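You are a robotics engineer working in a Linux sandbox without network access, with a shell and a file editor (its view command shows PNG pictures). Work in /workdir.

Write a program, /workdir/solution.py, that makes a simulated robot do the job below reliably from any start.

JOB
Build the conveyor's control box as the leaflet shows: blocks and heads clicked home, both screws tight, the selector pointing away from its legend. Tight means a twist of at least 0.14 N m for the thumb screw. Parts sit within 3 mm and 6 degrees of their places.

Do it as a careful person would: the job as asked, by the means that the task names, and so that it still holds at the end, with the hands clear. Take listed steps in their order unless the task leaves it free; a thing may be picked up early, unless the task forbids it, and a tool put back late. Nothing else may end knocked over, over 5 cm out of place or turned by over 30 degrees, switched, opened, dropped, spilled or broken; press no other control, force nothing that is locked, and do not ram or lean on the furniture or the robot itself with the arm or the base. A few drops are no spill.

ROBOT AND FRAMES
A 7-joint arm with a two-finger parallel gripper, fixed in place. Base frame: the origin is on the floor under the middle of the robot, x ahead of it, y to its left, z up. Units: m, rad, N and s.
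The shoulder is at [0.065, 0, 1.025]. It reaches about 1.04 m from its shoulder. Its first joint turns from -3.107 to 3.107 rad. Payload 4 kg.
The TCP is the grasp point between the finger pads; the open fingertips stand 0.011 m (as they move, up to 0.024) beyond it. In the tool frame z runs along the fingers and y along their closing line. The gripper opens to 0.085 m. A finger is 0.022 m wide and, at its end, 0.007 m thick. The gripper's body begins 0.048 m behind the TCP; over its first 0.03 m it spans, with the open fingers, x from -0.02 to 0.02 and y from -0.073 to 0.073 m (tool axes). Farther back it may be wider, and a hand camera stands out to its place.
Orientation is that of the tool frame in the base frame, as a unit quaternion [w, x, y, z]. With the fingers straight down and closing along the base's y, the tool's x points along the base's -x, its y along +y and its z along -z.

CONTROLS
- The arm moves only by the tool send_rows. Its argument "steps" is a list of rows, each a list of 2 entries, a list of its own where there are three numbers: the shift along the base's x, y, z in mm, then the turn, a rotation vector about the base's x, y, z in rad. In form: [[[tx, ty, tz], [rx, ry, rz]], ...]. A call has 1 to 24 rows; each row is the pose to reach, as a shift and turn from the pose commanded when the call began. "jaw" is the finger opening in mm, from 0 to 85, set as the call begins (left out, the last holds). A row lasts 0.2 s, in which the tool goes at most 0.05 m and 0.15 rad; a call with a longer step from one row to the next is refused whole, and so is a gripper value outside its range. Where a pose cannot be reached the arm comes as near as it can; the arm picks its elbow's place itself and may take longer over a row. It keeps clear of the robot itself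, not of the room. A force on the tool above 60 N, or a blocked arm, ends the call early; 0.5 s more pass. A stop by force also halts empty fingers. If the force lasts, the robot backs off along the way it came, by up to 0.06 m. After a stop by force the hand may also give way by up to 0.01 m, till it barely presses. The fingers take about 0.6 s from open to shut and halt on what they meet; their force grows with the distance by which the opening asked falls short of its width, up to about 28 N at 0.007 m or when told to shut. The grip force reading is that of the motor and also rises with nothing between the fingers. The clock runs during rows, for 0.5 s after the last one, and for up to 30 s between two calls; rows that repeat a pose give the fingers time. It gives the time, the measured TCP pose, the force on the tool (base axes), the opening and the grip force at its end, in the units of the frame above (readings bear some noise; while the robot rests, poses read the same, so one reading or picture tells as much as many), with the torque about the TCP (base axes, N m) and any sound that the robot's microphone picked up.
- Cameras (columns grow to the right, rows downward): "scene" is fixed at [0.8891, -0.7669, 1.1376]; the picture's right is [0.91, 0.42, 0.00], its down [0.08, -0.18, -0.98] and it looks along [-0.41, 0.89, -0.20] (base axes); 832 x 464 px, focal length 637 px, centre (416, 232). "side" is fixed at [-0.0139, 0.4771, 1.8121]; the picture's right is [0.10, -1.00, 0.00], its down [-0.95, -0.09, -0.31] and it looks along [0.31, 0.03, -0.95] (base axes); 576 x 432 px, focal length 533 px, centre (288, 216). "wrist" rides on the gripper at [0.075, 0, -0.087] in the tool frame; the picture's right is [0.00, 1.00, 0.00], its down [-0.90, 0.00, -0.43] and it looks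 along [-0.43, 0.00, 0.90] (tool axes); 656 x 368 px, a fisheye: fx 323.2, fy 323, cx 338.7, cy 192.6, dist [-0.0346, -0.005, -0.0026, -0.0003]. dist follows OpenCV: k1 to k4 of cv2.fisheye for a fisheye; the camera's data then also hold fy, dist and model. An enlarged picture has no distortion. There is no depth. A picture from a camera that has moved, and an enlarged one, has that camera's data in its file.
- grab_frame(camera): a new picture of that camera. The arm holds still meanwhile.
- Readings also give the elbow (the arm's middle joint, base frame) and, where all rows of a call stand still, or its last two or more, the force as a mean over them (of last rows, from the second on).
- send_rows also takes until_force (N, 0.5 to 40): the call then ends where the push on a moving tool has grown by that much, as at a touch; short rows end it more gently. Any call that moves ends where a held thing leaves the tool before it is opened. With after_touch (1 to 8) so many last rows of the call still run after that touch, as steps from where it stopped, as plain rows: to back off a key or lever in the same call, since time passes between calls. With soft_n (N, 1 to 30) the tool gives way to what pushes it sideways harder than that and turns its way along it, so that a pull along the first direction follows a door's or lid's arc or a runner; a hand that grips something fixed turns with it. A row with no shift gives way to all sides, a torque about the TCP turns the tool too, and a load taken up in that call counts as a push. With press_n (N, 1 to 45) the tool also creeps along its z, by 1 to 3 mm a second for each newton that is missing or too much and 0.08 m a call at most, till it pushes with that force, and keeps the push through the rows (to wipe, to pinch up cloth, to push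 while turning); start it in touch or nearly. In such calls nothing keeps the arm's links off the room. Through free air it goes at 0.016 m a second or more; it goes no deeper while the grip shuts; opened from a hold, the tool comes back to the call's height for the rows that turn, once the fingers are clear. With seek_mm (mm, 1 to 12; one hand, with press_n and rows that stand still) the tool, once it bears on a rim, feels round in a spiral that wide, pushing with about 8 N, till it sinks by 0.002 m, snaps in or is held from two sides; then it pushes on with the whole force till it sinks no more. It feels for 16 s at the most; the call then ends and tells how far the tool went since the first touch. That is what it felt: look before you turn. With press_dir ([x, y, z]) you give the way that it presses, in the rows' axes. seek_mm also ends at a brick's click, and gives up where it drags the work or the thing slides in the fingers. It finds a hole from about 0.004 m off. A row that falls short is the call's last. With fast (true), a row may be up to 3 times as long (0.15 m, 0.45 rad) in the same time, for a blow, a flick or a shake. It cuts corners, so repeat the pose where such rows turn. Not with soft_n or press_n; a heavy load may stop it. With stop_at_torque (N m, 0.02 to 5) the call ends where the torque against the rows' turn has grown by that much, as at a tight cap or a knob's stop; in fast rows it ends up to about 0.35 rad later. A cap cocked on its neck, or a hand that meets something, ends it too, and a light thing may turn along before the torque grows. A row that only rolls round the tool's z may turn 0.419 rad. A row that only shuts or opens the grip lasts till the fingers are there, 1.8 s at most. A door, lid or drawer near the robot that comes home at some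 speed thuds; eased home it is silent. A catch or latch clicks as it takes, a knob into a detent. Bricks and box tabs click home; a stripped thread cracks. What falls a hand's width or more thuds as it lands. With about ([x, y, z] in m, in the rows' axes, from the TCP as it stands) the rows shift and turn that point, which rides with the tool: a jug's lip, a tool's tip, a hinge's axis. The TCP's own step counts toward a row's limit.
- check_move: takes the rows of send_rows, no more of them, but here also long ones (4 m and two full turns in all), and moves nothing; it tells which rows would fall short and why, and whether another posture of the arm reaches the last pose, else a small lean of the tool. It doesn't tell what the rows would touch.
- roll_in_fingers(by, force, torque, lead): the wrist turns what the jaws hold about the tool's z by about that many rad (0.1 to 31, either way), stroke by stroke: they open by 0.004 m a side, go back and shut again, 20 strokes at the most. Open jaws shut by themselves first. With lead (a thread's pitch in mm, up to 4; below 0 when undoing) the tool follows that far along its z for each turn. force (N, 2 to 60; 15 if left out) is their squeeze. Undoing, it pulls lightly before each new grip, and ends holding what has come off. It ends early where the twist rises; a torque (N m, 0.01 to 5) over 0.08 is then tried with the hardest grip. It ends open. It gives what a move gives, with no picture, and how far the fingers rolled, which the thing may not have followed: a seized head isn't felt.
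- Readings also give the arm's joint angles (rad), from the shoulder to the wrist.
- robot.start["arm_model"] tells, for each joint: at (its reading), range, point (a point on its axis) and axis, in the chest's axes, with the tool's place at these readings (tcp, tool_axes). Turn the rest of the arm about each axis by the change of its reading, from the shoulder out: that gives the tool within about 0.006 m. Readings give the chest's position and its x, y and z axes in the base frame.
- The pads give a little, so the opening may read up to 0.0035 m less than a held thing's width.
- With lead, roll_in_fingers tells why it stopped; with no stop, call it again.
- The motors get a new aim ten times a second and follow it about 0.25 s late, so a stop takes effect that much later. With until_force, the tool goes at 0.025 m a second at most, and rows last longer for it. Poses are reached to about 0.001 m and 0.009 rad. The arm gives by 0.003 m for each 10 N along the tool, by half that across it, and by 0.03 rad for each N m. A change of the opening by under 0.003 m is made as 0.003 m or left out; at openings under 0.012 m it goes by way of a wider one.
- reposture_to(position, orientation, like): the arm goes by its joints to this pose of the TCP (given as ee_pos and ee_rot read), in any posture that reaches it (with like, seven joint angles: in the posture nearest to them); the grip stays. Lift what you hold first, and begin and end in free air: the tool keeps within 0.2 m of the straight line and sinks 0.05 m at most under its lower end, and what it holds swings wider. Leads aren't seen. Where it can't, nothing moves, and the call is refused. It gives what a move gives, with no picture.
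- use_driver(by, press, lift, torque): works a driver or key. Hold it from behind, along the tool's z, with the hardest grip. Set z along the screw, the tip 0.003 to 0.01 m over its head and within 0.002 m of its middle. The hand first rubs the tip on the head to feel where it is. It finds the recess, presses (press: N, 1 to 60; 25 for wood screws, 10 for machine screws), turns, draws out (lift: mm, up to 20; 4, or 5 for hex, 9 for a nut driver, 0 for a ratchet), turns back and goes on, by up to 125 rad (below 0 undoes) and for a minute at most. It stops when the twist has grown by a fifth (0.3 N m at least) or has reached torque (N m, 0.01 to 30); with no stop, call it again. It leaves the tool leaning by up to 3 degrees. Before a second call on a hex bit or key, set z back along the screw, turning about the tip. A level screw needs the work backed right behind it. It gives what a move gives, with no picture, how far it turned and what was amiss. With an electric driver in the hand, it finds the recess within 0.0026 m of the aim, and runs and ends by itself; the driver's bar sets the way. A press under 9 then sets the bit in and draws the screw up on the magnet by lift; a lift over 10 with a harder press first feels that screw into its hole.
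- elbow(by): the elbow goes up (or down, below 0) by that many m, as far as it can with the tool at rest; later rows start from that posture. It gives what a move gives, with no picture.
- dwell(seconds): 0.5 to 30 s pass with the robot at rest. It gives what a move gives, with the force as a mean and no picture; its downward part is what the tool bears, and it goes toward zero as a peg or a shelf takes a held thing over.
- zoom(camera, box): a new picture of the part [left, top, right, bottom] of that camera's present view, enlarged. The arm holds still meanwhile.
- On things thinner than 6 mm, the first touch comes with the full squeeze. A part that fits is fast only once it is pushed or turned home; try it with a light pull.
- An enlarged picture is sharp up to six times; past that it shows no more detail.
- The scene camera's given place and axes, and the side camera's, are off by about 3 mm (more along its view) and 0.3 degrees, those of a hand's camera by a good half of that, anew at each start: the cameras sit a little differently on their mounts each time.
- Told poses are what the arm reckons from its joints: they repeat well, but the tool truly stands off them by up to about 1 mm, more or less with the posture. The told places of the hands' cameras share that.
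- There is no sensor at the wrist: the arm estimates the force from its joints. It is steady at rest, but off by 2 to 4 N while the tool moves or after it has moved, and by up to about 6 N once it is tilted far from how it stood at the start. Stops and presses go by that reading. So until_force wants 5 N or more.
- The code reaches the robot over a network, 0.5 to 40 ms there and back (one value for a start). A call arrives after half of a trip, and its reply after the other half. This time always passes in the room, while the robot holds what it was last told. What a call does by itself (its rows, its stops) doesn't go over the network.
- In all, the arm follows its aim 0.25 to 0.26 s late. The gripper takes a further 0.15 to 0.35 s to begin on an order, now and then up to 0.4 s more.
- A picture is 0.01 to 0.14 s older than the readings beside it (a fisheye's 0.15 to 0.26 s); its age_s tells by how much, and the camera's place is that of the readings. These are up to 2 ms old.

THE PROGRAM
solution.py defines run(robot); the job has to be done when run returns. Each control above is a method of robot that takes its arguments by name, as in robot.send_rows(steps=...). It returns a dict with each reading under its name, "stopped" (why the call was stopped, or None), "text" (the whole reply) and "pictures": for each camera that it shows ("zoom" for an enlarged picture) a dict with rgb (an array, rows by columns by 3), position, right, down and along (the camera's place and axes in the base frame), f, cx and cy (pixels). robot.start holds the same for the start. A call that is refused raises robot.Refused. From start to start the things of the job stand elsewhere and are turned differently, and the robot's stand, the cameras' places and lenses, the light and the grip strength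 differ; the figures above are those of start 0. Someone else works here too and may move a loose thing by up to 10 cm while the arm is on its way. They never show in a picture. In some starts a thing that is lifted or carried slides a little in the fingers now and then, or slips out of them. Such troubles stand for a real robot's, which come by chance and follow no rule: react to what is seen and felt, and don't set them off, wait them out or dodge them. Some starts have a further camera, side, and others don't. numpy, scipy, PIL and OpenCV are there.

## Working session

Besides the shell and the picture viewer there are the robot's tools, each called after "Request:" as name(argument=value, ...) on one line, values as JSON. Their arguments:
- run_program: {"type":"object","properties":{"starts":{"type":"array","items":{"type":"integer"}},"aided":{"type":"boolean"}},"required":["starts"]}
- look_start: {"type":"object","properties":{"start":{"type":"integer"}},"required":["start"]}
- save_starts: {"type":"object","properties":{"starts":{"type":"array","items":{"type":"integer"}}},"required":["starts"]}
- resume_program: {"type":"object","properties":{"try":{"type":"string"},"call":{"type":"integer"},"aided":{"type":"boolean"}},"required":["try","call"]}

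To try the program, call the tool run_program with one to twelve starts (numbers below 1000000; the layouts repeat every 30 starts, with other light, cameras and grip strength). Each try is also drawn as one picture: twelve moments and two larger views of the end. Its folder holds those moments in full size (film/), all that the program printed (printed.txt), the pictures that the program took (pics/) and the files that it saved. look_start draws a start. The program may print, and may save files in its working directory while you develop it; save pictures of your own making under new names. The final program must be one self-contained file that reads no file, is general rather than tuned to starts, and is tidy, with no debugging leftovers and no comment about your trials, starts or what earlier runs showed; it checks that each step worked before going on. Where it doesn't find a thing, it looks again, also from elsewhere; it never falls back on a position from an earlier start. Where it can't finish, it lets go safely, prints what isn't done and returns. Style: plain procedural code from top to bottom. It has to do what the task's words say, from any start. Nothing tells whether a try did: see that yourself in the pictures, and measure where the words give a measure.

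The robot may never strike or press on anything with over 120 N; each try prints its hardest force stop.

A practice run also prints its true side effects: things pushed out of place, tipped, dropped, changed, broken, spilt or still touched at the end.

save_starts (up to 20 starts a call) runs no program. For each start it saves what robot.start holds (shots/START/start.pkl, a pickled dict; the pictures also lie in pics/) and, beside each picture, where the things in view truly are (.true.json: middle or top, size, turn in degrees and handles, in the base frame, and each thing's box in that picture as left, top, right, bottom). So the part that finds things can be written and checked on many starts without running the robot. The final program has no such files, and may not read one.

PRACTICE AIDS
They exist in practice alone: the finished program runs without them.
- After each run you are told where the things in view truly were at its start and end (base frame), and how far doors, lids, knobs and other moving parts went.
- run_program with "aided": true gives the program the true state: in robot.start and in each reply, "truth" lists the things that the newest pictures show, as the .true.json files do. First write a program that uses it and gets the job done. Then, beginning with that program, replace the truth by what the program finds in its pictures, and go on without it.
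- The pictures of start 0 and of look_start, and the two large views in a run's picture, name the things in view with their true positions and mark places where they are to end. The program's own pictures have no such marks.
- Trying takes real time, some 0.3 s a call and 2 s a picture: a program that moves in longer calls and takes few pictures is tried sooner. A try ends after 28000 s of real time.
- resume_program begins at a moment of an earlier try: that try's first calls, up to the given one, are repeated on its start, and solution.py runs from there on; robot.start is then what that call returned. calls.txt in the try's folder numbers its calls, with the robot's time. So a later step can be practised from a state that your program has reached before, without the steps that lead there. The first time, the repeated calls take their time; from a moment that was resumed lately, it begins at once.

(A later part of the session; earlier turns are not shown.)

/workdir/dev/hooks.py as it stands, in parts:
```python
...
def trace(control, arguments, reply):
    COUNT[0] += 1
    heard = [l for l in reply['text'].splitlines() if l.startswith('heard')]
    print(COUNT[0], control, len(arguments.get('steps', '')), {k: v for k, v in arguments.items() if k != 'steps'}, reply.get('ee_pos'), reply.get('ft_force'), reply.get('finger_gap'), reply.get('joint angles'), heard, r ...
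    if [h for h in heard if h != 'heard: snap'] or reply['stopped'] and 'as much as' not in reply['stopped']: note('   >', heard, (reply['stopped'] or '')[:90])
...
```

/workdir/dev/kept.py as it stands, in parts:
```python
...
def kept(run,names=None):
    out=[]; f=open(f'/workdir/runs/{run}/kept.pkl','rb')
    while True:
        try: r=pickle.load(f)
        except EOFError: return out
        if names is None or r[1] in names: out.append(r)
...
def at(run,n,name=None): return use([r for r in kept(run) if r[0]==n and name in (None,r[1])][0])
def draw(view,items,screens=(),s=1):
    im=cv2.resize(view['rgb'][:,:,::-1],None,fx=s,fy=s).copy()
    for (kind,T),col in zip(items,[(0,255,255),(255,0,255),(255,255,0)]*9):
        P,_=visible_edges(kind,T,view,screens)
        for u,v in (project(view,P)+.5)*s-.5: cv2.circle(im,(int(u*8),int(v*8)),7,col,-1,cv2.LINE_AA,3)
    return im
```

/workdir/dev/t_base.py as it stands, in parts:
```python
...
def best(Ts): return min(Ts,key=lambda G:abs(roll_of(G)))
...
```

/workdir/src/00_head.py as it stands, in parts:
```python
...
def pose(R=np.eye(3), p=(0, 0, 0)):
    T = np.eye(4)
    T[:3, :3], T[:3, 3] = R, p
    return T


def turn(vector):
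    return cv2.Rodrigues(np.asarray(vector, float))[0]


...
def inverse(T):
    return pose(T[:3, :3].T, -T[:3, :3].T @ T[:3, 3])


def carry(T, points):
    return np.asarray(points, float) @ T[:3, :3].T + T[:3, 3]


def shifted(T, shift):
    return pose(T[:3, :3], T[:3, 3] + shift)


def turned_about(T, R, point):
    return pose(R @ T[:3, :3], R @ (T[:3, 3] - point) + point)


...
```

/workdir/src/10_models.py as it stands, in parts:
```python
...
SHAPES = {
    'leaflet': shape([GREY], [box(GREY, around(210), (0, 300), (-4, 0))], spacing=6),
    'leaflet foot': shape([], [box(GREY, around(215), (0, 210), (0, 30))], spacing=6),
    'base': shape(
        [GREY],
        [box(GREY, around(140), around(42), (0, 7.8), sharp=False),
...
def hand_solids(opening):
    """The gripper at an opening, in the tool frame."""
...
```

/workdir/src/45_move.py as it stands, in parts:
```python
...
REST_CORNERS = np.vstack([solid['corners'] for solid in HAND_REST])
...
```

View /tmp/a.png

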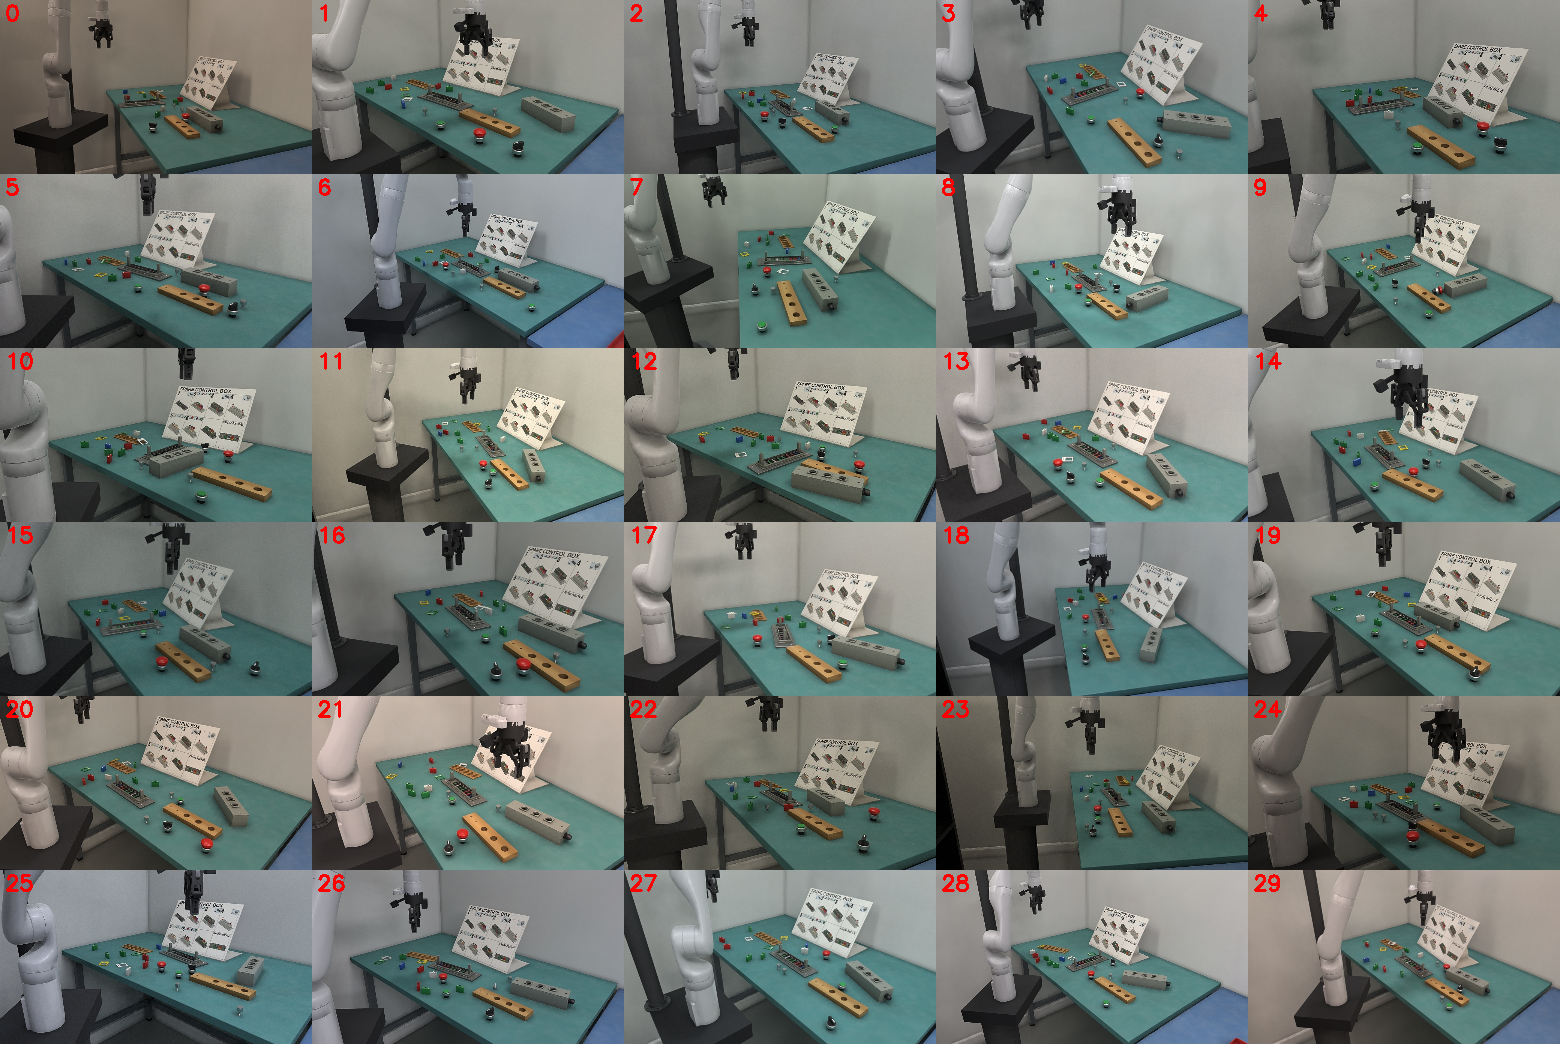

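```bash
cd /workdir; export OPENBLAS_NUM_THREADS=1; cat > dev/fk.py <<'E'
exec(open('/workdir/dev/kept.py').read())
import re,glob
M=pickle.load(open('/workdir/shots/19/start.pkl','rb'))['arm_model']
def fk(q):
    T=np.eye(4); pts=[]
    for a,p,ax,v in zip(M['at'],M['point'],M['axis'],q):
        pts.append(carry(T,p)); T=T@turned_about(np.eye(4),turn(np.array(ax)*(v-a)),np.array(p))
    G=T@pose(np.array(M['tool_axes']).T,M['tcp'])
    return shifted(G,Z*1.0247),np.array(pts)+Z*1.0247
def qs(run):
    out=[]
    for l in open(f'/workdir/runs/{run}/trace.txt'):
        m=re.findall(r'\[((?:-?[\d.]+(?:e-?\d+)?, ){6}-?[\d.]+)\]',l)
        if m: out.append((int(l.split()[0]),np.array(eval(m[0]))))
    return out
E
cat > /tmp/t.py <<'E'
exec(open('dev/fk.py').read())
for run in sorted(glob.glob('runs/019*')):
    run=run[5:]
    table,half=kept(run,['inspect'])[0][3]['table']; best=[]
    for n,q in qs(run):
        G,p=fk(q); pts=carry(inverse(table),np.vstack([carry(G,REST_CORNERS),carry(G,np.vstack([s['corners'] for s in hand_solids(0.085)]))]))
        best.append((round(pts[:,1].max()-half[1],3),round(pts[:,0].max()-half[0],3),n,q[0],round(p[3,2],3)))
    print(run,half,sorted(best)[-2:],max(b[1] for b in best),'q1max',max(b[3] for b in best),'elbow z',min(b[4] for b in best))
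E
python3 /tmp/t.py; grep -n "def find_table" -A28 src/35_find.py
```

```text
019_start10 [0.357 0.598] [(np.float64(-0.085), np.float64(-0.363), 413, np.float64(1.691), np.float64(1.168)), (np.float64(-0.084), np.float64(-0.638), 15, np.float64(1.698), np.float64(1.383))] -0.218 q1max 2.257 elbow z 1.115
019_start14 [0.345 0.595] [(np.float64(-0.097), np.float64(-0.581), 430, np.float64(0.915), np.float64(1.36)), (np.float64(-0.067), np.float64(-0.585), 334, np.float64(0.778), np.float64(1.34))] -0.227 q1max 1.112 elbow z 1.152
019_start16 [0.354 0.601] [(np.float64(-0.05), np.float64(-0.467), 240, np.float64(1.709), np.float64(1.13)), (np.float64(-0.045), np.float64(-0.547), 233, np.float64(2.009), np.float64(1.23))] -0.241 q1max 2.183 elbow z 1.097
019_start18 [0.35  0.601] [(np.float64(-0.054), np.float64(-0.445), 134, np.float64(1.772), np.float64(1.156)), (np.float64(-0.053), np.float64(-0.446), 133, np.float64(1.775), np.float64(1.148))] -0.175 q1max 2.18 elbow z 1.139
019_start19 [0.35  0.598] [(np.float64(0.026), np.float64(-0.615), 113, np.float64(2.239), np.float64(1.271)), (np.float64(0.032), np.float64(-0.413), 543, np.float64(1.733), np.float64(1.168))] -0.201 q1max 2.239 elbow z 1.138
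019_start2 [0.35 0.6 ] [(np.float64(-0.05), np.float64(-0.449), 396, np.float64(0.998), np.float64(1.291)), (np.float64(0.016), np.float64(-0.516), 398, np.float64(1.414), np.float64(1.251))] -0.23 q1max 1.414 elbow z 1.217
019_start25 [0.354 0.6  ] [(np.float64(-0.038), np.float64(-0.541), 168, np.float64(1.709), np.float64(1.194)), (np.float64(-0.038), np.float64(-0.541), 169, np.float64(1.709), np.float64(1.195))] -0.243 q1max 2.253 elbow z 0.932
019_start26 [0.357 0.598] [(np.float64(-0.053), np.float64(-0.595), 446, np.float64(1.744), np.float64(1.211)), (np.float64(0.019), np.float64(-0.647), 422, np.float64(2.178), np.float64(1.173))] -0.251 q1max 2.189 elbow z 1.134
019_start28 [0.35  0.601] [(np.float64(-0.019), np.float64(-0.496), 499, np.float64(1.588), np.float64(1.183)), (np.float64(-0.012), np.float64(-0.5), 497, np.float64(1.604), np.float64(1.194))] -0.198 q1max 1.782 elbow z 1.158
019_start33 [0.35  0.598] [(np.float64(-0.092), np.float64(-0.622), 15, np.float64(1.7), np.float64(1.385)), (np.float64(-0.069), np.float64(-0.381), 447, np.float64(1.658), np.float64(1.18))] -0.196 q1max 1.911 elbow z 1.13
019_start5 [0.35  0.598] [(np.float64(-0.054), np.float64(-0.473), 480, np.float64(1.967), np.float64(1.179)), (np.float64(-0.054), np.float64(-0.473), 481, np.float64(1.957), np.float64(1.181))] -0.238 q1max 2.236 elbow z 1.138
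019_start7 [0.357 0.601] [(np.float64(-0.03), np.float64(-0.438), 143, np.float64(1.719), np.float64(1.155)), (np.float64(-0.024), np.float64(-0.447), 141, np.float64(1.737), np.float64(1.164))] -0.215 q1max 2.066 elbow z 1.102
```

```bash
cd /workdir; grep -n "==== step 7" -A200 runs/019_start14/log.txt | cut -c1-230 | head -50
```

```text
81:207 ==== step 7 cover real 924 s cpu 121 s clock 416.6
82-211 identify cover [ 785.7 -308.3  740.1] yaw -98.8 tilt 0.0 0.77
83-211 facing cover [18154, 17826]
84-211 seated? [411.6 221.6 -11.7] yaw -4.6 tilt 0.0
85-211 plan 1.37 width 60/81 lean 0.3 roll -1.29 False
86-213 before grip [-0.53 -0.33 -0.  ] 0.71
87-216 gripped 65.6 41.3 [-2.4, 0.2, 6.9] [ 0.39 -0.01  2.3 ]
88-216 MISHAP the cover is not in the fingers
89-225 elbow [ 1.07  0.48  0.75  1.88  0.01  0.61 -1.65] [ 0.98  0.46  0.62  1.88  0.13  0.61 -1.76] [0.1  1.95] 1.1
90-226 identify base [595.4 118.3 740.1] yaw -94.1 tilt 0.0 0.68
91-228 elbow [ 0.29  1.15  0.78  0.88  0.08  1.06 -1.79] [ 0.16  1.09  0.37  0.86  0.5   1.12 -1.99] [0.75 3.4 ] 1.7
92-231 identify cover [ 784.5 -307.7  740.5] yaw -99.2 tilt 1.6 0.52
93-231 facing cover [18110, 17985]
94-231 seated? [411.3 219.3 -11.4] yaw -5.0 tilt 1.6
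95-231 plan 1.42 width 60/81 lean 0.33 roll -1.29 False
96-233 before grip [-0.29 -0.33 -0.  ] 0.49
97-240 gripped 65.6 41.6 [-2.5, -0.3, 5.1] [ 1.08 -0.2   2.68]
98-240 MISHAP the cover is not in the fingers
99-249 identify base [595.2 118.1 740.1] yaw -94.1 tilt 0.0 0.74
100-253 identify cover [ 787.2 -308.   741.5] yaw -99.3 tilt 6.9 0.39
101-253 facing cover [16542, 16113]
102-253 seated? [411.2 222.1 -10.3] yaw -5.2 tilt 6.9
103-253 plan 1.63 width 60/81 lean 0.42 roll -1.28 False
104-255 before grip [1.25 0.01 0.  ] 0.05
105-255 MISHAP the cover has been moved
106-260 identify base [595.4 118.2 739.9] yaw -94.1 tilt 0.0 0.73
107-263 elbow [-0.81  1.05 -0.86  0.39  0.49  1.94  2.  ] [-0.69  0.97 -0.05  0.41 -0.18  1.92  2.18] [0.24 0.  ] 2.4
108-284 survey [('leaflet', '[851.6 146.1 744.8] yaw -83.3 tilt 60.0', 66574), ('base', '[ 860.9 -338.1  742.1] yaw -109.6 tilt 0.0', 16800), ('cover', '[596.8 135.6 734.3] yaw -88.8 tilt 0.0', 7249), ('drilled rack', '[ 553.6 -16
109-288 elbow [ 0.06  0.97  0.64  1.04 -0.21  0.7   1.57] [-0.05  0.93  0.37  1.03  0.13  0.69  1.37] [0.3  3.85] 1.6
110-289 identify base [ 864.6 -327.2  742.7] yaw -109.2 tilt 0.0 0.08
111-311 survey [('leaflet', '[851.4 146.1 744.7] yaw -83.3 tilt 60.0', 60918), ('base', '[ 858.9 -322.4  738.6] yaw 84.2 tilt 0.0', 15347), ('cover', '[598.8 136.6 736.3] yaw -98.3 tilt 0.0', 8926), ('drilled rack', '[ 553.5 -167.
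112-315 elbow [ 0.11  1.07  1.    0.94 -0.74  0.94  0.23] [-0.1   0.95  0.35  0.92 -0.02  0.83 -0.13] [0.54 2.38] 2.4
113-316 identify base [ 858.7 -321.6  737.4] yaw -95.0 tilt 1.2 0.09
114-316 MISHAP the base is not where it was
115-321 identify base [ 859.7 -318.3  737.4] yaw -96.3 tilt 0.0 0.09
116-343 survey [('leaflet', '[851.2 146.2 745.1] yaw -83.2 tilt 60.0', 49629), ('base', '[ 867.2 -338.1  742.3] yaw -101.5 tilt 0.0', 16245), ('cover', '[596.1 111.8 736.4] yaw -98.5 tilt 0.0', 8231), ('drilled rack', '[ 553.6 -16
117-347 identify base [ 868.8 -338.5  742.1] yaw -101.0 tilt 1.6 0.12
118-347 MISHAP the base is not where it was
119-352 identify base [ 865.6 -337.9  740.3] yaw -100.8 tilt 4.7 0.11
120-374 survey [('leaflet', '[851.6 146.  744.6] yaw -83.2 tilt 60.0', 61127), ('base', '[ 859.7 -320.7  740.4] yaw 84.9 tilt 0.0', 15517), ('cover', '[593.1 104.3 740. ] yaw 86.4 tilt 0.0', 7458), ('drilled rack', '[ 553.5 -167.4
121-376 elbow [-0.07  0.91  0.7   1.18 -0.85  0.72  0.53] [-0.33  0.84  0.11  1.16 -0.15  0.58  0.11] [0.71 2.79] 2.3
122-379 identify base [ 859.2 -324.1  741.8] yaw -95.3 tilt 1.3 0.08
123-379 MISHAP the base is not where it was
124-382 elbow [ 0.21  0.97  0.64  1.25  0.13  0.49 -0.47] [ 0.11  0.93  0.41  1.25  0.49  0.52 -0.72] [0.33 1.97] 1.6
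125-385 identify base [ 858.9 -325.3  741. ] yaw -96.7 tilt 0.0 0.09
126-387 elbow [-0.76  1.06 -0.69  0.43  0.35  1.86  2.  ] [-0.69  1.01 -0.25  0.45 -0.03  1.84  2.1 ] [0.14 0.  ] 1.7
127-408 survey [('leaflet', '[851.6 145.9 744.5] yaw -83.2 tilt 60.0', 50894), ('base', '[ 860.3 -340.8  736.9] yaw -108.7 tilt 0.0', 15495), ('cover', '[598.6 132.3 739.3] yaw -94.3 tilt 0.0', 7737), ('drilled rack', '[ 553.6 -16
128-412 identify base [ 859.3 -345.6  734.9] yaw -108.9 tilt 0.0 0.08
129-412 MISHAP the base is not where it was
130-417 identify base [ 863.6 -329.3  738.6] yaw -108.7 tilt 2.0 0.08
```

```bash
cd /workdir; grep -n "==== step 11" -A200 runs/019_start16/log.txt | cut -c1-330 | head -50
```

```text
208:497 ==== step 11 white plate real 1838 s cpu 250 s clock 1100.2
209-501 identify white plate [343.2 634.4 740.8] yaw 161.9 tilt 0.0 0.84
210-501 seated? [  66.2 -102.5  -65.2] yaw 30.6 tilt 0.0
211-501 plan 1.03 width 47/61 lean 0.0 roll 1.67 False
212-503 before grip [-0.22  0.13 -0.  ] 0.89
213-507 table touch [-0.96 -0.66] [-3.3, -2.9, 3.9] False
214-508 gripped 46.9 23.1 [-1.3, -1.7, 4.7] [ 0.02  0.95 -0.94]
215-511 in hand [-0.16 -0.   -0.3 ] -4.9 0.42 0.42 moved 2.0
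216-511 base [-0.1  -0.05] 0.05 0.64
217-513 in hand [ 1.42 -0.   -2.99] 7.1 0.65 0.49 moved 5.7
218-513 base [0.07 0.3 ] 0.03 0.71
219-515 in hand [-0.    0.   -0.38] 0.2 0.6 0.6 moved 0.5
220-515 base [-0.1  -0.19] -0.08 0.67
221-520 touch [ 0.47 -0.57  7.4 ] [-1.5, -2.7, -0.8]
222-521 pressed {} [0.57 0.13 7.2 ] [-1.9, -4.8, 7.3] 0
223-522 pressed {'seek_mm': 2} [-0.13  1.53  3.1 ] [-6.8, -2.4, 8.3] 0
224-525 in hand [ 0.03 -0.    0.3 ] 0.6 0.58 0.58 moved 0.5
225-525 base [0.26 0.1 ] 0.03 0.68
226-527 touch [0.33 0.3  7.1 ] [-1.8, -1.0, 0.4]
227-528 pressed {} [-0.47  1.1   3.  ] [-4.1, -1.4, 7.5] 0
228-529 pressed {'seek_mm': 2} [-0.47  0.9   3.  ] [0.5, 0.6, 6.4] 0
229-531    > [] stopped in row 6: the held thing left the tool; the commanded pose is now the measured one
230-531 MISHAP stopped in row 6: the held thing left the tool; the commanded pose is now the measured one
231-540 identify base [309.6 516.9 740.2] yaw 131.2 tilt 0.0 0.62
232-544 identify white plate [309.2 517.2 740.3] yaw 131.3 tilt 0.0 0.0
233-544    searched [('white plate', '[309.2 517.2 740.3] yaw 131.3 tilt 0.0', np.float64(0.0), 903)]
234-544 find: the white plate is not where it was
235-548 identify white plate [624.5 234.4 778.1] yaw -45.1 tilt 60.6 0.15
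236-548    searched [('white plate', '[624.5 234.4 778.1] yaw -45.1 tilt 60.6', np.float64(0.0), -414)]
237-548 find: the white plate is not where it was
238-552 identify white plate [263.3 756.5 761.6] yaw -34.8 tilt 53.4 0.09
239-552    searched [('white plate', '[263.3 756.5 761.6] yaw -34.8 tilt 53.4', np.float64(0.0), -335)]
240-552 find: the white plate is not where it was
241-556 identify white plate [219.3 802.2 759.3] yaw -17.7 tilt 50.7 0.11
242-556    searched [('white plate', '[219.3 802.2 759.3] yaw -17.7 tilt 50.7', np.float64(0.0), -428)]
243-556 find: the white plate is not where it was
244-561 identify white plate [691.3 154.6 766.1] yaw -39.5 tilt 65.1 0.17
245-561    searched [('white plate', '[691.3 154.6 766.1] yaw -39.5 tilt 65.1', np.float64(0.0), -319), ('white plate', '[636.8 128.4 827. ] yaw 17.4 tilt 69.9', np.float64(0.0), -226), ('selector head', '[638.7 119.8 809.1] yaw -42.7 tilt 9.8', np.float64(0.0), -59), ('selector head', '[644.3 104.2 834.8] yaw 53.8 tilt 111.1', 
246-561 find: the white plate is not where it was
247-583 survey [('leaflet', '[577.  634.8 746.6] yaw -45.4 tilt 60.0', 64812), ('base', '[309.  517.  739.9] yaw 131.4 tilt 0.0', 27600), ('drilled rack', '[605.  225.2 741.5] yaw -45.1 tilt 0.0', 12075), ('slotted rack', '[254.2 732.4 741.3] yaw -45.5 tilt 0.0', 12005), ('mushroom head', '[569.9 165.6 740.3] yaw -2.4 tilt 0.0',
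248-587 identify base [309.6 517.1 740.6] yaw 131.3 tilt 0.0 0.66
249-591 identify white plate [666.4 152.  748.7] yaw 46.2 tilt 11.6 0.81
250-591    searched [('white plate', '[666.4 152.  748.7] yaw 46.2 tilt 11.6', np.float64(0.0), -307), ('yellow plate', '[597.4 160.  830.6] yaw -2.9 tilt 61.9', np.float64(0.0), -16), ('yellow plate', '[637.4 176.4 740.3] yaw -116.2 tilt 0.0', np.float64(0.0), 24)]
251-591 find: the white plate is not where it was
252-595 identify selector head [503.8 127.9 740.6] yaw 20.3 tilt 0.0 0.83
253-599 identify button head [437.9 317.  740.8] yaw -60.6 tilt 0.0 0.78
254-621 survey [('leaflet', '[576.8 634.7 746.7] yaw -45.4 tilt 60.0', 62386), ('base', '[308.9 516.9 739.8] yaw 131.3 tilt 0.0', 28017), ('drilled rack', '[605.1 225.1 741.4] yaw -45.1 tilt 0.0', 11839), ('slotted rack', '[254.2 732.4 741.2] yaw -45.5 tilt 0.0', 12578), ('mushroom head', '[591.2 172.  758.8] yaw -122.2 tilt 45.
255-625 identify base [308.5 516.3 739.9] yaw 131.2 tilt 1.0 0.64
256-629 identify white plate [676.5 162.8 751.7] yaw 44.8 tilt 6.8 0.89
257-629    searched [('white plate', '[676.5 162.8 751.7] yaw 44.8 tilt 6.8', np.float64(0.0), -379)]
```

```bash
cd /workdir; f=runs/019_start25/log.txt; grep -v "survey\|before grip\|seated?" $f | head -24 | cut -c1-170; echo; grep -n -B14 -A22 "MISHAP the screw" $f | cut -c1-200
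```

```text
41 facing base [29292, 25682]
41 calibrated [505.6 568.3 739.7] yaw -53.9 tilt 0.0 0.7 [1.76 0.01 1.58] [-2.44 -0.31 -5.01]
41 ==== step 0 green block real 506 s cpu 75 s clock 97.8
45 identify base [505.5 568.4 739.8] yaw -53.9 tilt 0.1 0.77
53 gripped 11.9 25.5 [0.1, 0.7, 1.1] [-0.26  0.28 -0.28]
61 identify base [501.3 532.9 738.8] yaw -34.9 tilt 0.0 0.27
87 identify base [497.6 527.7 739.3] yaw -38.5 tilt 0.0 0.78
91 identify base [501.4 532.3 739.5] yaw -35.0 tilt 0.0 0.27
91 MISHAP the base is not where it was
96 identify base [497.6 527.9 739.4] yaw -38.5 tilt 0.0 0.76
100 identify green block [197.1 607.1 738.8] yaw 49.4 tilt 0.0 0.85
100 plan 0.2 width 36/50 lean 0.0 roll -0.49 False
105 gripped 36.0 25.6 [0.8, -0.6, 1.2] [-0.14  0.26 -0.02]
108 in hand [-0.2   0.   -1.17] -0.7 0.71 0.71 moved 1.3
108 base [0.15 0.33] -0.18 0.71
110 touch [0.03 0.01 0.29] [0.3, -1.1, 1.2]
111 pressed {} [-0.07  0.21 -1.11] [-7.1, -10.3, 24.3] 1
115 ==== step 1 lamp block real 835 s cpu 157 s clock 292.2
119 identify lamp block [252.3 362.3 740.1] yaw -14.6 tilt 0.0 0.86
119 plan 0.25 width 36/50 lean 0.0 roll -1.34 False
122 elbow [ 1.55  0.63  0.69  1.96 -0.58  0.75 -0.77] [ 1.35  0.57  0.39  1.96 -0.34  0.67 -1.  ] [0.35 2.  ] 1.4
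129 gripped 36.0 26.1 [0.0, 0.3, 1.8] [-0.41  0.2   0.14]
133 in hand [ 0.32  0.   -1.37] 1.1 0.63 0.63 moved 1.5
133 base [-0.26 -0.08] 0.14 0.77

163-424 stroke 18.9 [-2.96  1.33  0.44] None
164-427 stroke 18.9 [-2.56  1.23 -0.68] None
165-431 base [ 0.11 -0.41] 0.28 0.59
166-434    > [] the twist at the wrist rose to the torque asked for
167-434 rolled ['fingers rolled: 5.236'] the twist at the wrist rose to the torque asked for
168-437 base [ 0.01 -0.31] -0.16 0.7
169-437 seen at [ 0.  -0.1  0.5] yaw 0.0 tilt 0.6 0.48
170-437 ==== step 9 screw real 1687 s cpu 274 s clock 1000.3
171-439 elbow [ 1.55  0.91  0.92  1.75 -0.16  0.9  -1.63] [ 1.17  0.74  0.26  1.74  0.43  0.96 -2.18] [0.42 2.82] 2.1
172-442 identify screw [446.  202.6 741.2] yaw 160.4 tilt 0.0 0.77
173-442 seated? [  62.8 -287.7  -56.8] yaw -161.4 tilt 0.0
174-442 plan 0.18 width 18/32 lean 0.0 roll -0.04 False
175-444 before grip [ 0.16  0.51 -0.  ] 0.75
176-447 gripped 0.0 20.7 [1.4, -1.4, -0.6] [ 0.44 -0.2   0.16]
177:447 MISHAP the screw is not in the fingers
178-456 elbow [ 0.56  1.04 -0.67  0.62  0.37  1.52 -0.1 ] [ 0.64  0.99 -0.32  0.63  0.06  1.5   0.01] [0.47 0.  ] 1.5
179-457 identify base [498.  527.5 739.7] yaw -38.2 tilt 0.0 0.69
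180-461 identify screw [446.1 203.3 742. ] yaw 160.1 tilt 0.0 0.02
181-461    searched [('white plate', '[398.8 128.6 753.2] yaw 136.1 tilt 37.4', np.float64(0.8), 163), ('selector head', '[395.4 209.8 833.2] yaw -174.3 tilt 120.0', np.float64(0.65), 194), ('button h
182-465 identify white plate [406.6 128.9 746.3] yaw -135.4 tilt 29.4 0.18
183-465    searched [('white plate', '[379.9 163.5 848.2] yaw 19.0 tilt 54.3', np.float64(0.22), 976), ('screw', '[404.2 119.1 745.4] yaw -144.7 tilt 90.7', np.float64(0.29), 147), ('white plate', '[4
184-465 find: the white plate is not where it was
185-467 elbow [-0.01  0.96 -0.69  0.41  0.32  1.97  2.  ] [ 0.11  0.91 -0.02  0.42 -0.22  1.96  2.16] [0.28 1.98] 2.1
186-488 survey [('leaflet', '[552.7 658.2 744.7] yaw -46.0 tilt 60.0', 76230), ('base', '[497.1 527.3 738.6] yaw -38.6 tilt 0.0', 34636), ('drilled rack', '[607.2 222.8 739.4] yaw 135.1 tilt 0.0', 121
187-492 identify base [498.9 528.  739.8] yaw -38.3 tilt 1.0 0.71
188-496 identify screw [523.5 161.5 768.3] yaw 17.8 tilt 179.5 0.75
189-496 seated? [ 149.3 -271.9  -25.1] yaw 56.1 tilt 178.9
190-496 plan 3.23 width 18/32 lean 1.03 roll -1.68 [508.6 129.8 749.9] yaw 17.5 tilt 90.5
191-499 elbow [ 1.81  1.78  1.57  1.9  -1.01  0.87 -0.92] [ 1.35  1.06  0.47  1.87  0.92  0.77 -2.62] [0.81 6.6 ] 4.8
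192-500 before grip [ 1.51 -1.06 -0.  ] 0.8
193-503 gripped 18.9 25.2 [0.6, -1.0, 0.3] [ 0.05  0.08 -0.21]
194-507 in hand [-0.15 -0.   -0.25] -0.0 0.72 0.72 moved 0.3
195-509 touch [-0.34 -0.4  -0.25] [0.4, -1.2, 1.5]
196-516 identify screw [508.1 128.7 749.7] yaw 18.3 tilt 89.3 0.59
197-516    searched [('screw', '[508.1 128.7 749.6] yaw 11.5 tilt 89.0', np.float64(0.6), 255), ('screw', '[508.1 128.7 749.7] yaw 106.5 tilt 89.3', np.float64(0.59), 246), ('screw', '[508.1 128.7 749
198-516 seated? [ 157.6 -307.6  -43.1] yaw 53.2 tilt 89.5
199-516 plan 4.62 width 18/32 lean 0.6 roll 1.12 False
```

```bash
cd /workdir; f=runs/019_start5/log.txt; grep -v "survey\|seated?" $f | grep -B5 -A1 "MISHAP" | cut -c1-170
```

```text
349 plan 0.18 width 18/32 lean 0.0 roll 0.15 False
351 before grip [ 0.5  -0.55 -0.  ] 0.78
354 gripped 18.7 26.1 [0.9, 0.2, 3.7] [-0.22  0.1   0.3 ]
357 in hand [ 0.2   0.   -0.25] 0.8 0.76 0.76 moved 0.4
357 base [-0.26 -0.09] -0.16 0.28
357 MISHAP the base has been moved
359 in hand [ 0.05  0.   -0.01] 0.2 0.79 0.79 moved 0.1
--
377 elbow [ 0.45  0.78 -0.9   1.85  0.76  0.9  -0.56] [ 0.84  0.59 -0.27  1.86  0.23  0.71 -0.07] [1.08 4.47] 2.0
378 before grip [ 0.84 -0.35 -0.  ] 0.78
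385 gripped 18.7 25.9 [2.1, -0.6, 2.2] [ 0.06 -0.18 -0.06]
388 in hand [ 0.05  0.   -0.13] 0.2 0.71 0.71 moved 0.2
388 base [-0.31 -0.43] -0.9 0.22
388 MISHAP the base has been moved
390 in hand [ 0.01  0.   -0.06] 0.1 0.72 0.72 moved 0.1
--
484 before grip [ 0.2  -1.47 -0.  ] 0.77
488 table touch [-10.46   0.66] [-0.1, 0.3, 3.6] False
493 gripped 47.3 25.7 [-0.2, -0.4, 0.8] [-0.18 -0.02 -0.96]
497 in hand [-0.04  0.   -0.16] -0.8 0.31 0.31 moved 0.4
497 base [0.02 0.  ] 0.04 0.28
497 MISHAP the base has been moved
499 in hand [0.02 0.   0.2 ] 0.1 0.37 0.37 moved 0.2
--
516 before grip [-1.03 -0.61  0.  ] 0.84
523 table touch [ 0.24 -0.3 ] [0.6, -0.5, 3.2] True
524 gripped 47.3 25.8 [-0.6, -0.8, 4.8] [ 0.17  0.06 -0.16]
527 in hand [-0.01  0.   -1.4 ] -0.1 0.37 0.37 moved 1.4
527 base [-0.02  0.45] -0.41 0.32
527 MISHAP the base has been moved
529 in hand [ 0.03  0.   -1.37] 0.9 0.41 0.41 moved 1.7
--
642 before grip [-0.83 -0.82  0.  ] 0.88
646 table touch [-1.42 -0.56] [-0.4, -1.2, 6.6] False
647 gripped 47.3 24.5 [-0.6, -1.6, 7.3] [ 0.1   0.74 -1.66]
651 in hand [-0.01  0.   -0.21] -0.2 0.59 0.59 moved 0.3
651 base [-0.19 -0.63] -0.96 0.33
651 MISHAP the base has been moved
653 in hand [ 0.02  0.   -0.5 ] 0.4 0.66 0.66 moved 0.6
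--
689 seen at [-0.  -0.  -0.6] yaw 0.2 tilt 0.4 0.85
689 ==== step 13 button head real 2333 s cpu 299 s clock 1477.2
693 identify button head [392.1 260.4 740.7] yaw 164.8 tilt 0.0 0.62
693 plan 0.4 width 33/47 lean 0.0 roll 0.12 False
695 before grip [ 0.23 -0.25 -0.  ] 0.09
695 MISHAP the button head has been moved
700 identify base [384.2 492.  740.4] yaw 142.9 tilt 0.0 0.64
```

```bash
cd /workdir; cat src/20_camera.py src/30_fit.py
```

```text
# ---------------------------------------------------------------- pictures

def view_of(picture):
    """A picture with its camera's pose (x right, y down, z along) and lens."""
    axes = np.array([picture[name] for name in ('right', 'down', 'along')], float).T
    u, _, v = np.linalg.svd(axes)
    told = pose(u @ v, picture['position'])
    return dict(rgb=picture['rgb'], told=told, camera=told,
                focal=np.array([picture['f'], picture.get('fy', picture['f'])]),
                centre=np.array([picture['cx'], picture['cy']]) - 0.5,
                dist=picture['dist'] if picture.get('model') == 'fisheye' else None)


def bent(view, angle):
    return angle * (1 + sum(k * angle ** (2 * i + 2) for i, k in enumerate(view['dist'])))


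def project(view, points):
    local = (points - view['camera'][:3, 3]) @ view['camera'][:3, :3]
    across, depth = local[..., :2], local[..., 2:]
    if view['dist'] is None:
        return across / np.maximum(depth, 1e-3) * view['focal'] + view['centre']
    angle = np.arctan2(length(across)[..., None], depth)
    return unit(across) * bent(view, np.minimum(angle, 1.6)) * view['focal'] + view['centre']


def ray(view, pixel):
    across = (np.asarray(pixel, float) - view['centre']) / view['focal']
    if view['dist'] is None:
        return view['camera'][:3, :3] @ unit(np.r_[across, 1])
    angle = length(across)
    for _ in range(6):
        angle += length(across) - bent(view, angle)
    return view['camera'][:3, :3] @ np.r_[unit(across) * np.sin(angle), np.cos(angle)]


def at_height(view, pixel, z):
    eye, direction = view['camera'][:3, 3], ray(view, pixel)
    return eye + direction * (z - eye[2]) / min(direction[2], -0.05)


def in_picture(view, pixels, margin=0):
    size = np.array(view['rgb'].shape[1::-1])
    return ((pixels >= margin) & (pixels <= size - 1 - margin)).all(-1)


def sample(image, pixels, how=cv2.INTER_LINEAR, outside=0):
    maps = pixels.astype(np.float32)
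    return cv2.remap(image, maps[..., 0], maps[..., 1], how, borderValue=outside)


def teal(rgb):
    """Where a picture shows the table's mat, under any colour cast."""
    hue, saturation, value = cv2.split(cv2.cvtColor(cv2.blur(rgb, (3, 3)), cv2.COLOR_RGB2HSV))
    return (hue > 73) & (hue < 100) & (saturation > 50) & (saturation < 150) & (value > 35)


def find_table(views):
    """The mat's rectangle: a pose with x away from the robot and y along it, and half its size."""
    cell = 0.01
    ticks = np.arange(-1.5, 1.5, cell)
    grid = np.stack(np.meshgrid(ticks, ticks, [state['z']]), -1)[:, :, 0]
    mat = np.zeros(grid.shape[:2], np.uint8)
    for view in views:
        mat |= sample(teal(view['rgb']).astype(np.uint8), project(view, grid), cv2.INTER_NEAREST)
    mat = cv2.morphologyEx(mat, cv2.MORPH_OPEN, np.ones((3, 3), np.uint8))
    outlines = cv2.findContours(mat, cv2.RETR_EXTERNAL, cv2.CHAIN_APPROX_SIMPLE)[0]
    if not outlines:
        return None
    middle, size, degrees = cv2.minAreaRect(max(outlines, key=cv2.contourArea))
    middle = np.r_[np.array(middle) * cell + ticks[0], state['z']]
    R = turn(Z * np.radians(degrees + (90 if size[0] > size[1] else 0)))
    if R[:, 0] @ (middle - SHOULDER) < 0:
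        R = turn(Z * np.pi) @ R
    return pose(R, middle), np.sort(size) * cell / 2


# ---------------------------------------------------------------- fitting a shape's edges

def hidden(solids, T, eye, points, swell):
    """Which points lie behind the solids (swollen by so much) as seen from the eye."""
    back = inverse(T)
    start = carry(back, points)
    way = carry(back, eye) - start
    way[np.abs(way) < 1e-9] = 1e-9
    result = np.zeros(len(points), bool)
    for solid in solids:
        half, origin = solid['half'] + swell, start - solid['middle']
        if half.min() <= 0:
            continue
        one, two = (-half - origin) / way, (half - origin) / way
        enter, leave = np.minimum(one, two).max(1), np.maximum(one, two).min(1)
        if solid['round']:
            a, b = (way[:, :2] ** 2).sum(1), (way[:, :2] * origin[:, :2]).sum(1)
            root = b ** 2 - a * ((origin[:, :2] ** 2).sum(1) - half[0] ** 2)
            width = np.sqrt(np.maximum(root, 0))
            enter, leave = np.maximum(enter, (-b - width) / a), np.minimum(leave, (-b + width) / a)
        result |= (enter < leave) & (leave > 0) & (enter < 1)
    return result


def visible_edges(kind, T, view, others):
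    """Points on the shape's edges and outlines that the view shows, with the edges' directions."""
    model, eye = SHAPES[kind], view['camera'][:3, 3]
    points, directions = [model['points']], [model['directions']]
    for solid in model['solids']:
        to_eye = (carry(inverse(T), eye) - solid['middle']) * (1, 1, 0)
        if solid['round'] and solid['sharp'] and length(to_eye) > 1.5 * solid['half'][0]:
            for side in (-1, 1):
                angle = side * np.arccos(solid['half'][0] / length(to_eye))
                spot = solid['middle'] + turn(Z * angle) @ unit(to_eye) * solid['half'][0]
                line = along_line(spot + np.outer((-1, 1), Z) * solid['half'][2], model['spacing'])
                points.append(line[0])
                directions.append(line[1])
    points, directions = carry(T, np.vstack(points)), np.vstack(directions) @ T[:3, :3].T
    keep = in_picture(view, project(view, points), 4)
    keep &= length(np.cross(directions, unit(points - eye))) > 0.25
    points, directions = points[keep], directions[keep]
    keep = ~hidden(model['solids'], T, eye, points, -0.15 * MM)
    for solids, place in [(hand_solids(view['gap']), view['tool'])] + list(others):
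        keep &= ~hidden(solids, place, eye, points, 0.1 * MM)
    return points[keep], directions[keep]


def edge_offsets(view, points, directions, reach):
    """For edge points: the way across the edge, how far that way the picture's edge lies, how
    strong it is (0 to 1) and the size of a pixel there."""
    if 'smooth' not in view:
        level = cv2.GaussianBlur(np.sqrt(view['rgb'] * np.float32(255)), (0, 0), 1.0)
        grey = level.mean(2, keepdims=True)
        view['smooth'] = grey + 2.5 * (level - grey)
    across = unit(np.cross(directions, points - view['camera'][:3, 3]))
    pixels = project(view, points)
    step = project(view, points + across * MM) - pixels
    pixel = MM / length(step)
    slide = unit(project(view, points + directions * MM) - pixels)
    spread = np.maximum(reach / pixel, 1.2)[:, None]
    count = int(min(2.5 * spread.max(), 80)) + 2
    offsets = np.arange(-count, count + 1.0)
    line = pixels[:, None] + unit(step)[:, None] * offsets[:, None]
    profile = sum(sample(view['smooth'], line + k * slide[:, None]) for k in (-1.5, 0, 1.5)) / 3
    slope = length(profile[:, 2:] - profile[:, :-2]) / 2
    slope *= in_picture(view, line, 4)[:, 1:-1]
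    before, here, after = slope[:, :-2], slope[:, 1:-1], slope[:, 2:]
    strength = here ** 2 / (here ** 2 + 3.5 ** 2) * (here >= before) * (here > after)
    liking = strength * here ** 0.5 * np.exp(-0.5 * (offsets[2:-2] / spread) ** 2)
    rows, best = np.arange(len(points)), liking.argmax(1)
    a, b, c = before[rows, best], here[rows, best], after[rows, best]
    found = offsets[2:-2][best] + np.clip(0.5 * (c - a) / np.maximum(2 * b - a - c, 1e-6), -1, 1)
    return across, found * pixel, strength[rows, best], pixel


def edge_equations(kind, T, view, reach, others):
    """Edge points, their across directions, offsets and weights, and the share of each that fits."""
    points, directions = visible_edges(kind, T, view, others)
    if len(points) == 0:
        return points, points, np.zeros(0), np.zeros(0), np.zeros(0)
    across, offset, strength, pixel = edge_offsets(view, points, directions, reach)
    scale = np.maximum(reach, 1.2 * pixel)
    weight = strength / (1 + (offset / scale) ** 2) ** 2 / (scale + MM) ** 2
    fits = strength * np.exp(-0.5 * (offset / np.maximum(0.3 * MM, 0.8 * pixel)) ** 2)
    return points, across, offset, weight, fits


def nudged(T, twist, point):
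    return shifted(turned_about(T, turn(twist[3:]), point), twist[:3])


FREE = np.array([0.03, 0.03, 0.03, 1, 1, 1])
LYING = np.array([0.03, 0.03, 0.0002, 0.002, 0.002, 1])


def fit(kind, T, views, give=FREE, reach=2 * MM, others=(), axes=np.eye(3)):
    """Moves a pose till the shape's edges lie on the pictures' edges. give is how far it may go
    along and about the axes. Returns the pose and the share of the edges that was found."""
    model, start = SHAPES[kind], T
    basis = np.kron(np.eye(2), axes)
    stiffness = basis @ np.diag(1 / give ** 2) @ basis.T
    fits = np.zeros(0)
    for scale in np.r_[np.geomspace(reach, 0.3 * MM, 8), 0.3 * MM, 0.3 * MM]:
        middle = carry(T, model['middle'])
        gone = np.r_[middle - carry(start, model['middle']), turn_of(T[:3, :3] @ start[:3, :3].T)]
        parts = [edge_equations(kind, T, view, scale, others) for view in views]
        points, across, offset, weight, fits = (np.concatenate(part) for part in zip(*parts))
        if len(points) < 15:
            return start, 0.0
        rows = np.hstack([across, np.cross(points - middle, across)])
        normal = rows.T @ (rows * weight[:, None]) + stiffness
        twist = np.linalg.solve(normal, rows.T @ (weight * offset) - stiffness @ gone)
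        if model['turns'] == 0:
            twist[3:] -= T[:3, 2] * (twist[3:] @ T[:3, 2])
        T = nudged(T, twist, middle)
    return T, float(fits.mean())


def best_fit(fits):
    return max(fits, key=lambda result: result[1])


def fit_mount(base, views, shifts, reach):
    """The base's pose and the camera's error on its mount, from views of it from several sides."""
    marks, sights = SHAPES['base']['points'][::25], []
    for view in views:
        fits = [fit('base', base @ pose(p=(x * MM, y * MM, 0)), [view],
                    FREE * (1, 1, 0.1, 0.01, 0.01, 1), reach) for x, y in product(shifts, shifts)]
        points = carry(best_fit(fits)[0], marks)
        shown = in_picture(view, project(view, points))
        sights.append((view['told'], marks[shown], carry(inverse(view['camera']), points[shown])))

    def poses(x):
        return nudged(base, np.r_[x[:3], 0, 0, x[3]], base[:3, 3]), pose(turn(x[7:]), x[4:7])

    def misses(x):
        T, error = poses(x)
        rays = [np.cross(unit(seen), carry(inverse(told @ error) @ T, points)).ravel()
                for told, points, seen in sights]
        return np.concatenate(rays + [0.1 * x[4:7], 0.03 * x[7:]]) / MM
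    base, error = poses(least_squares(misses, np.zeros(10), loss='soft_l1', f_scale=0.5).x)
    for view in views:
        view['camera'] = view['told'] @ error
    return base, error
```

```bash
cd /workdir; export OPENBLAS_NUM_THREADS=1; cat > /tmp/t.py <<'E'
exec(open('dev/kept.py').read())
ims=[]
for n in (357,388,497,651):
    view,held,base=at('019_start5',n,'held')
    scr=[(SHAPES[held['kind']]['solids'], view['tool'] @ held['H'])]
    ims.append(cv2.resize(draw(view,[('base',base['T'])],scr),(700,700)))
cv2.imwrite('/tmp/a.png',np.vstack([np.hstack(ims[:2]),np.hstack(ims[2:])]))
E
python3 /tmp/t.py
```

```text
(no output)
```

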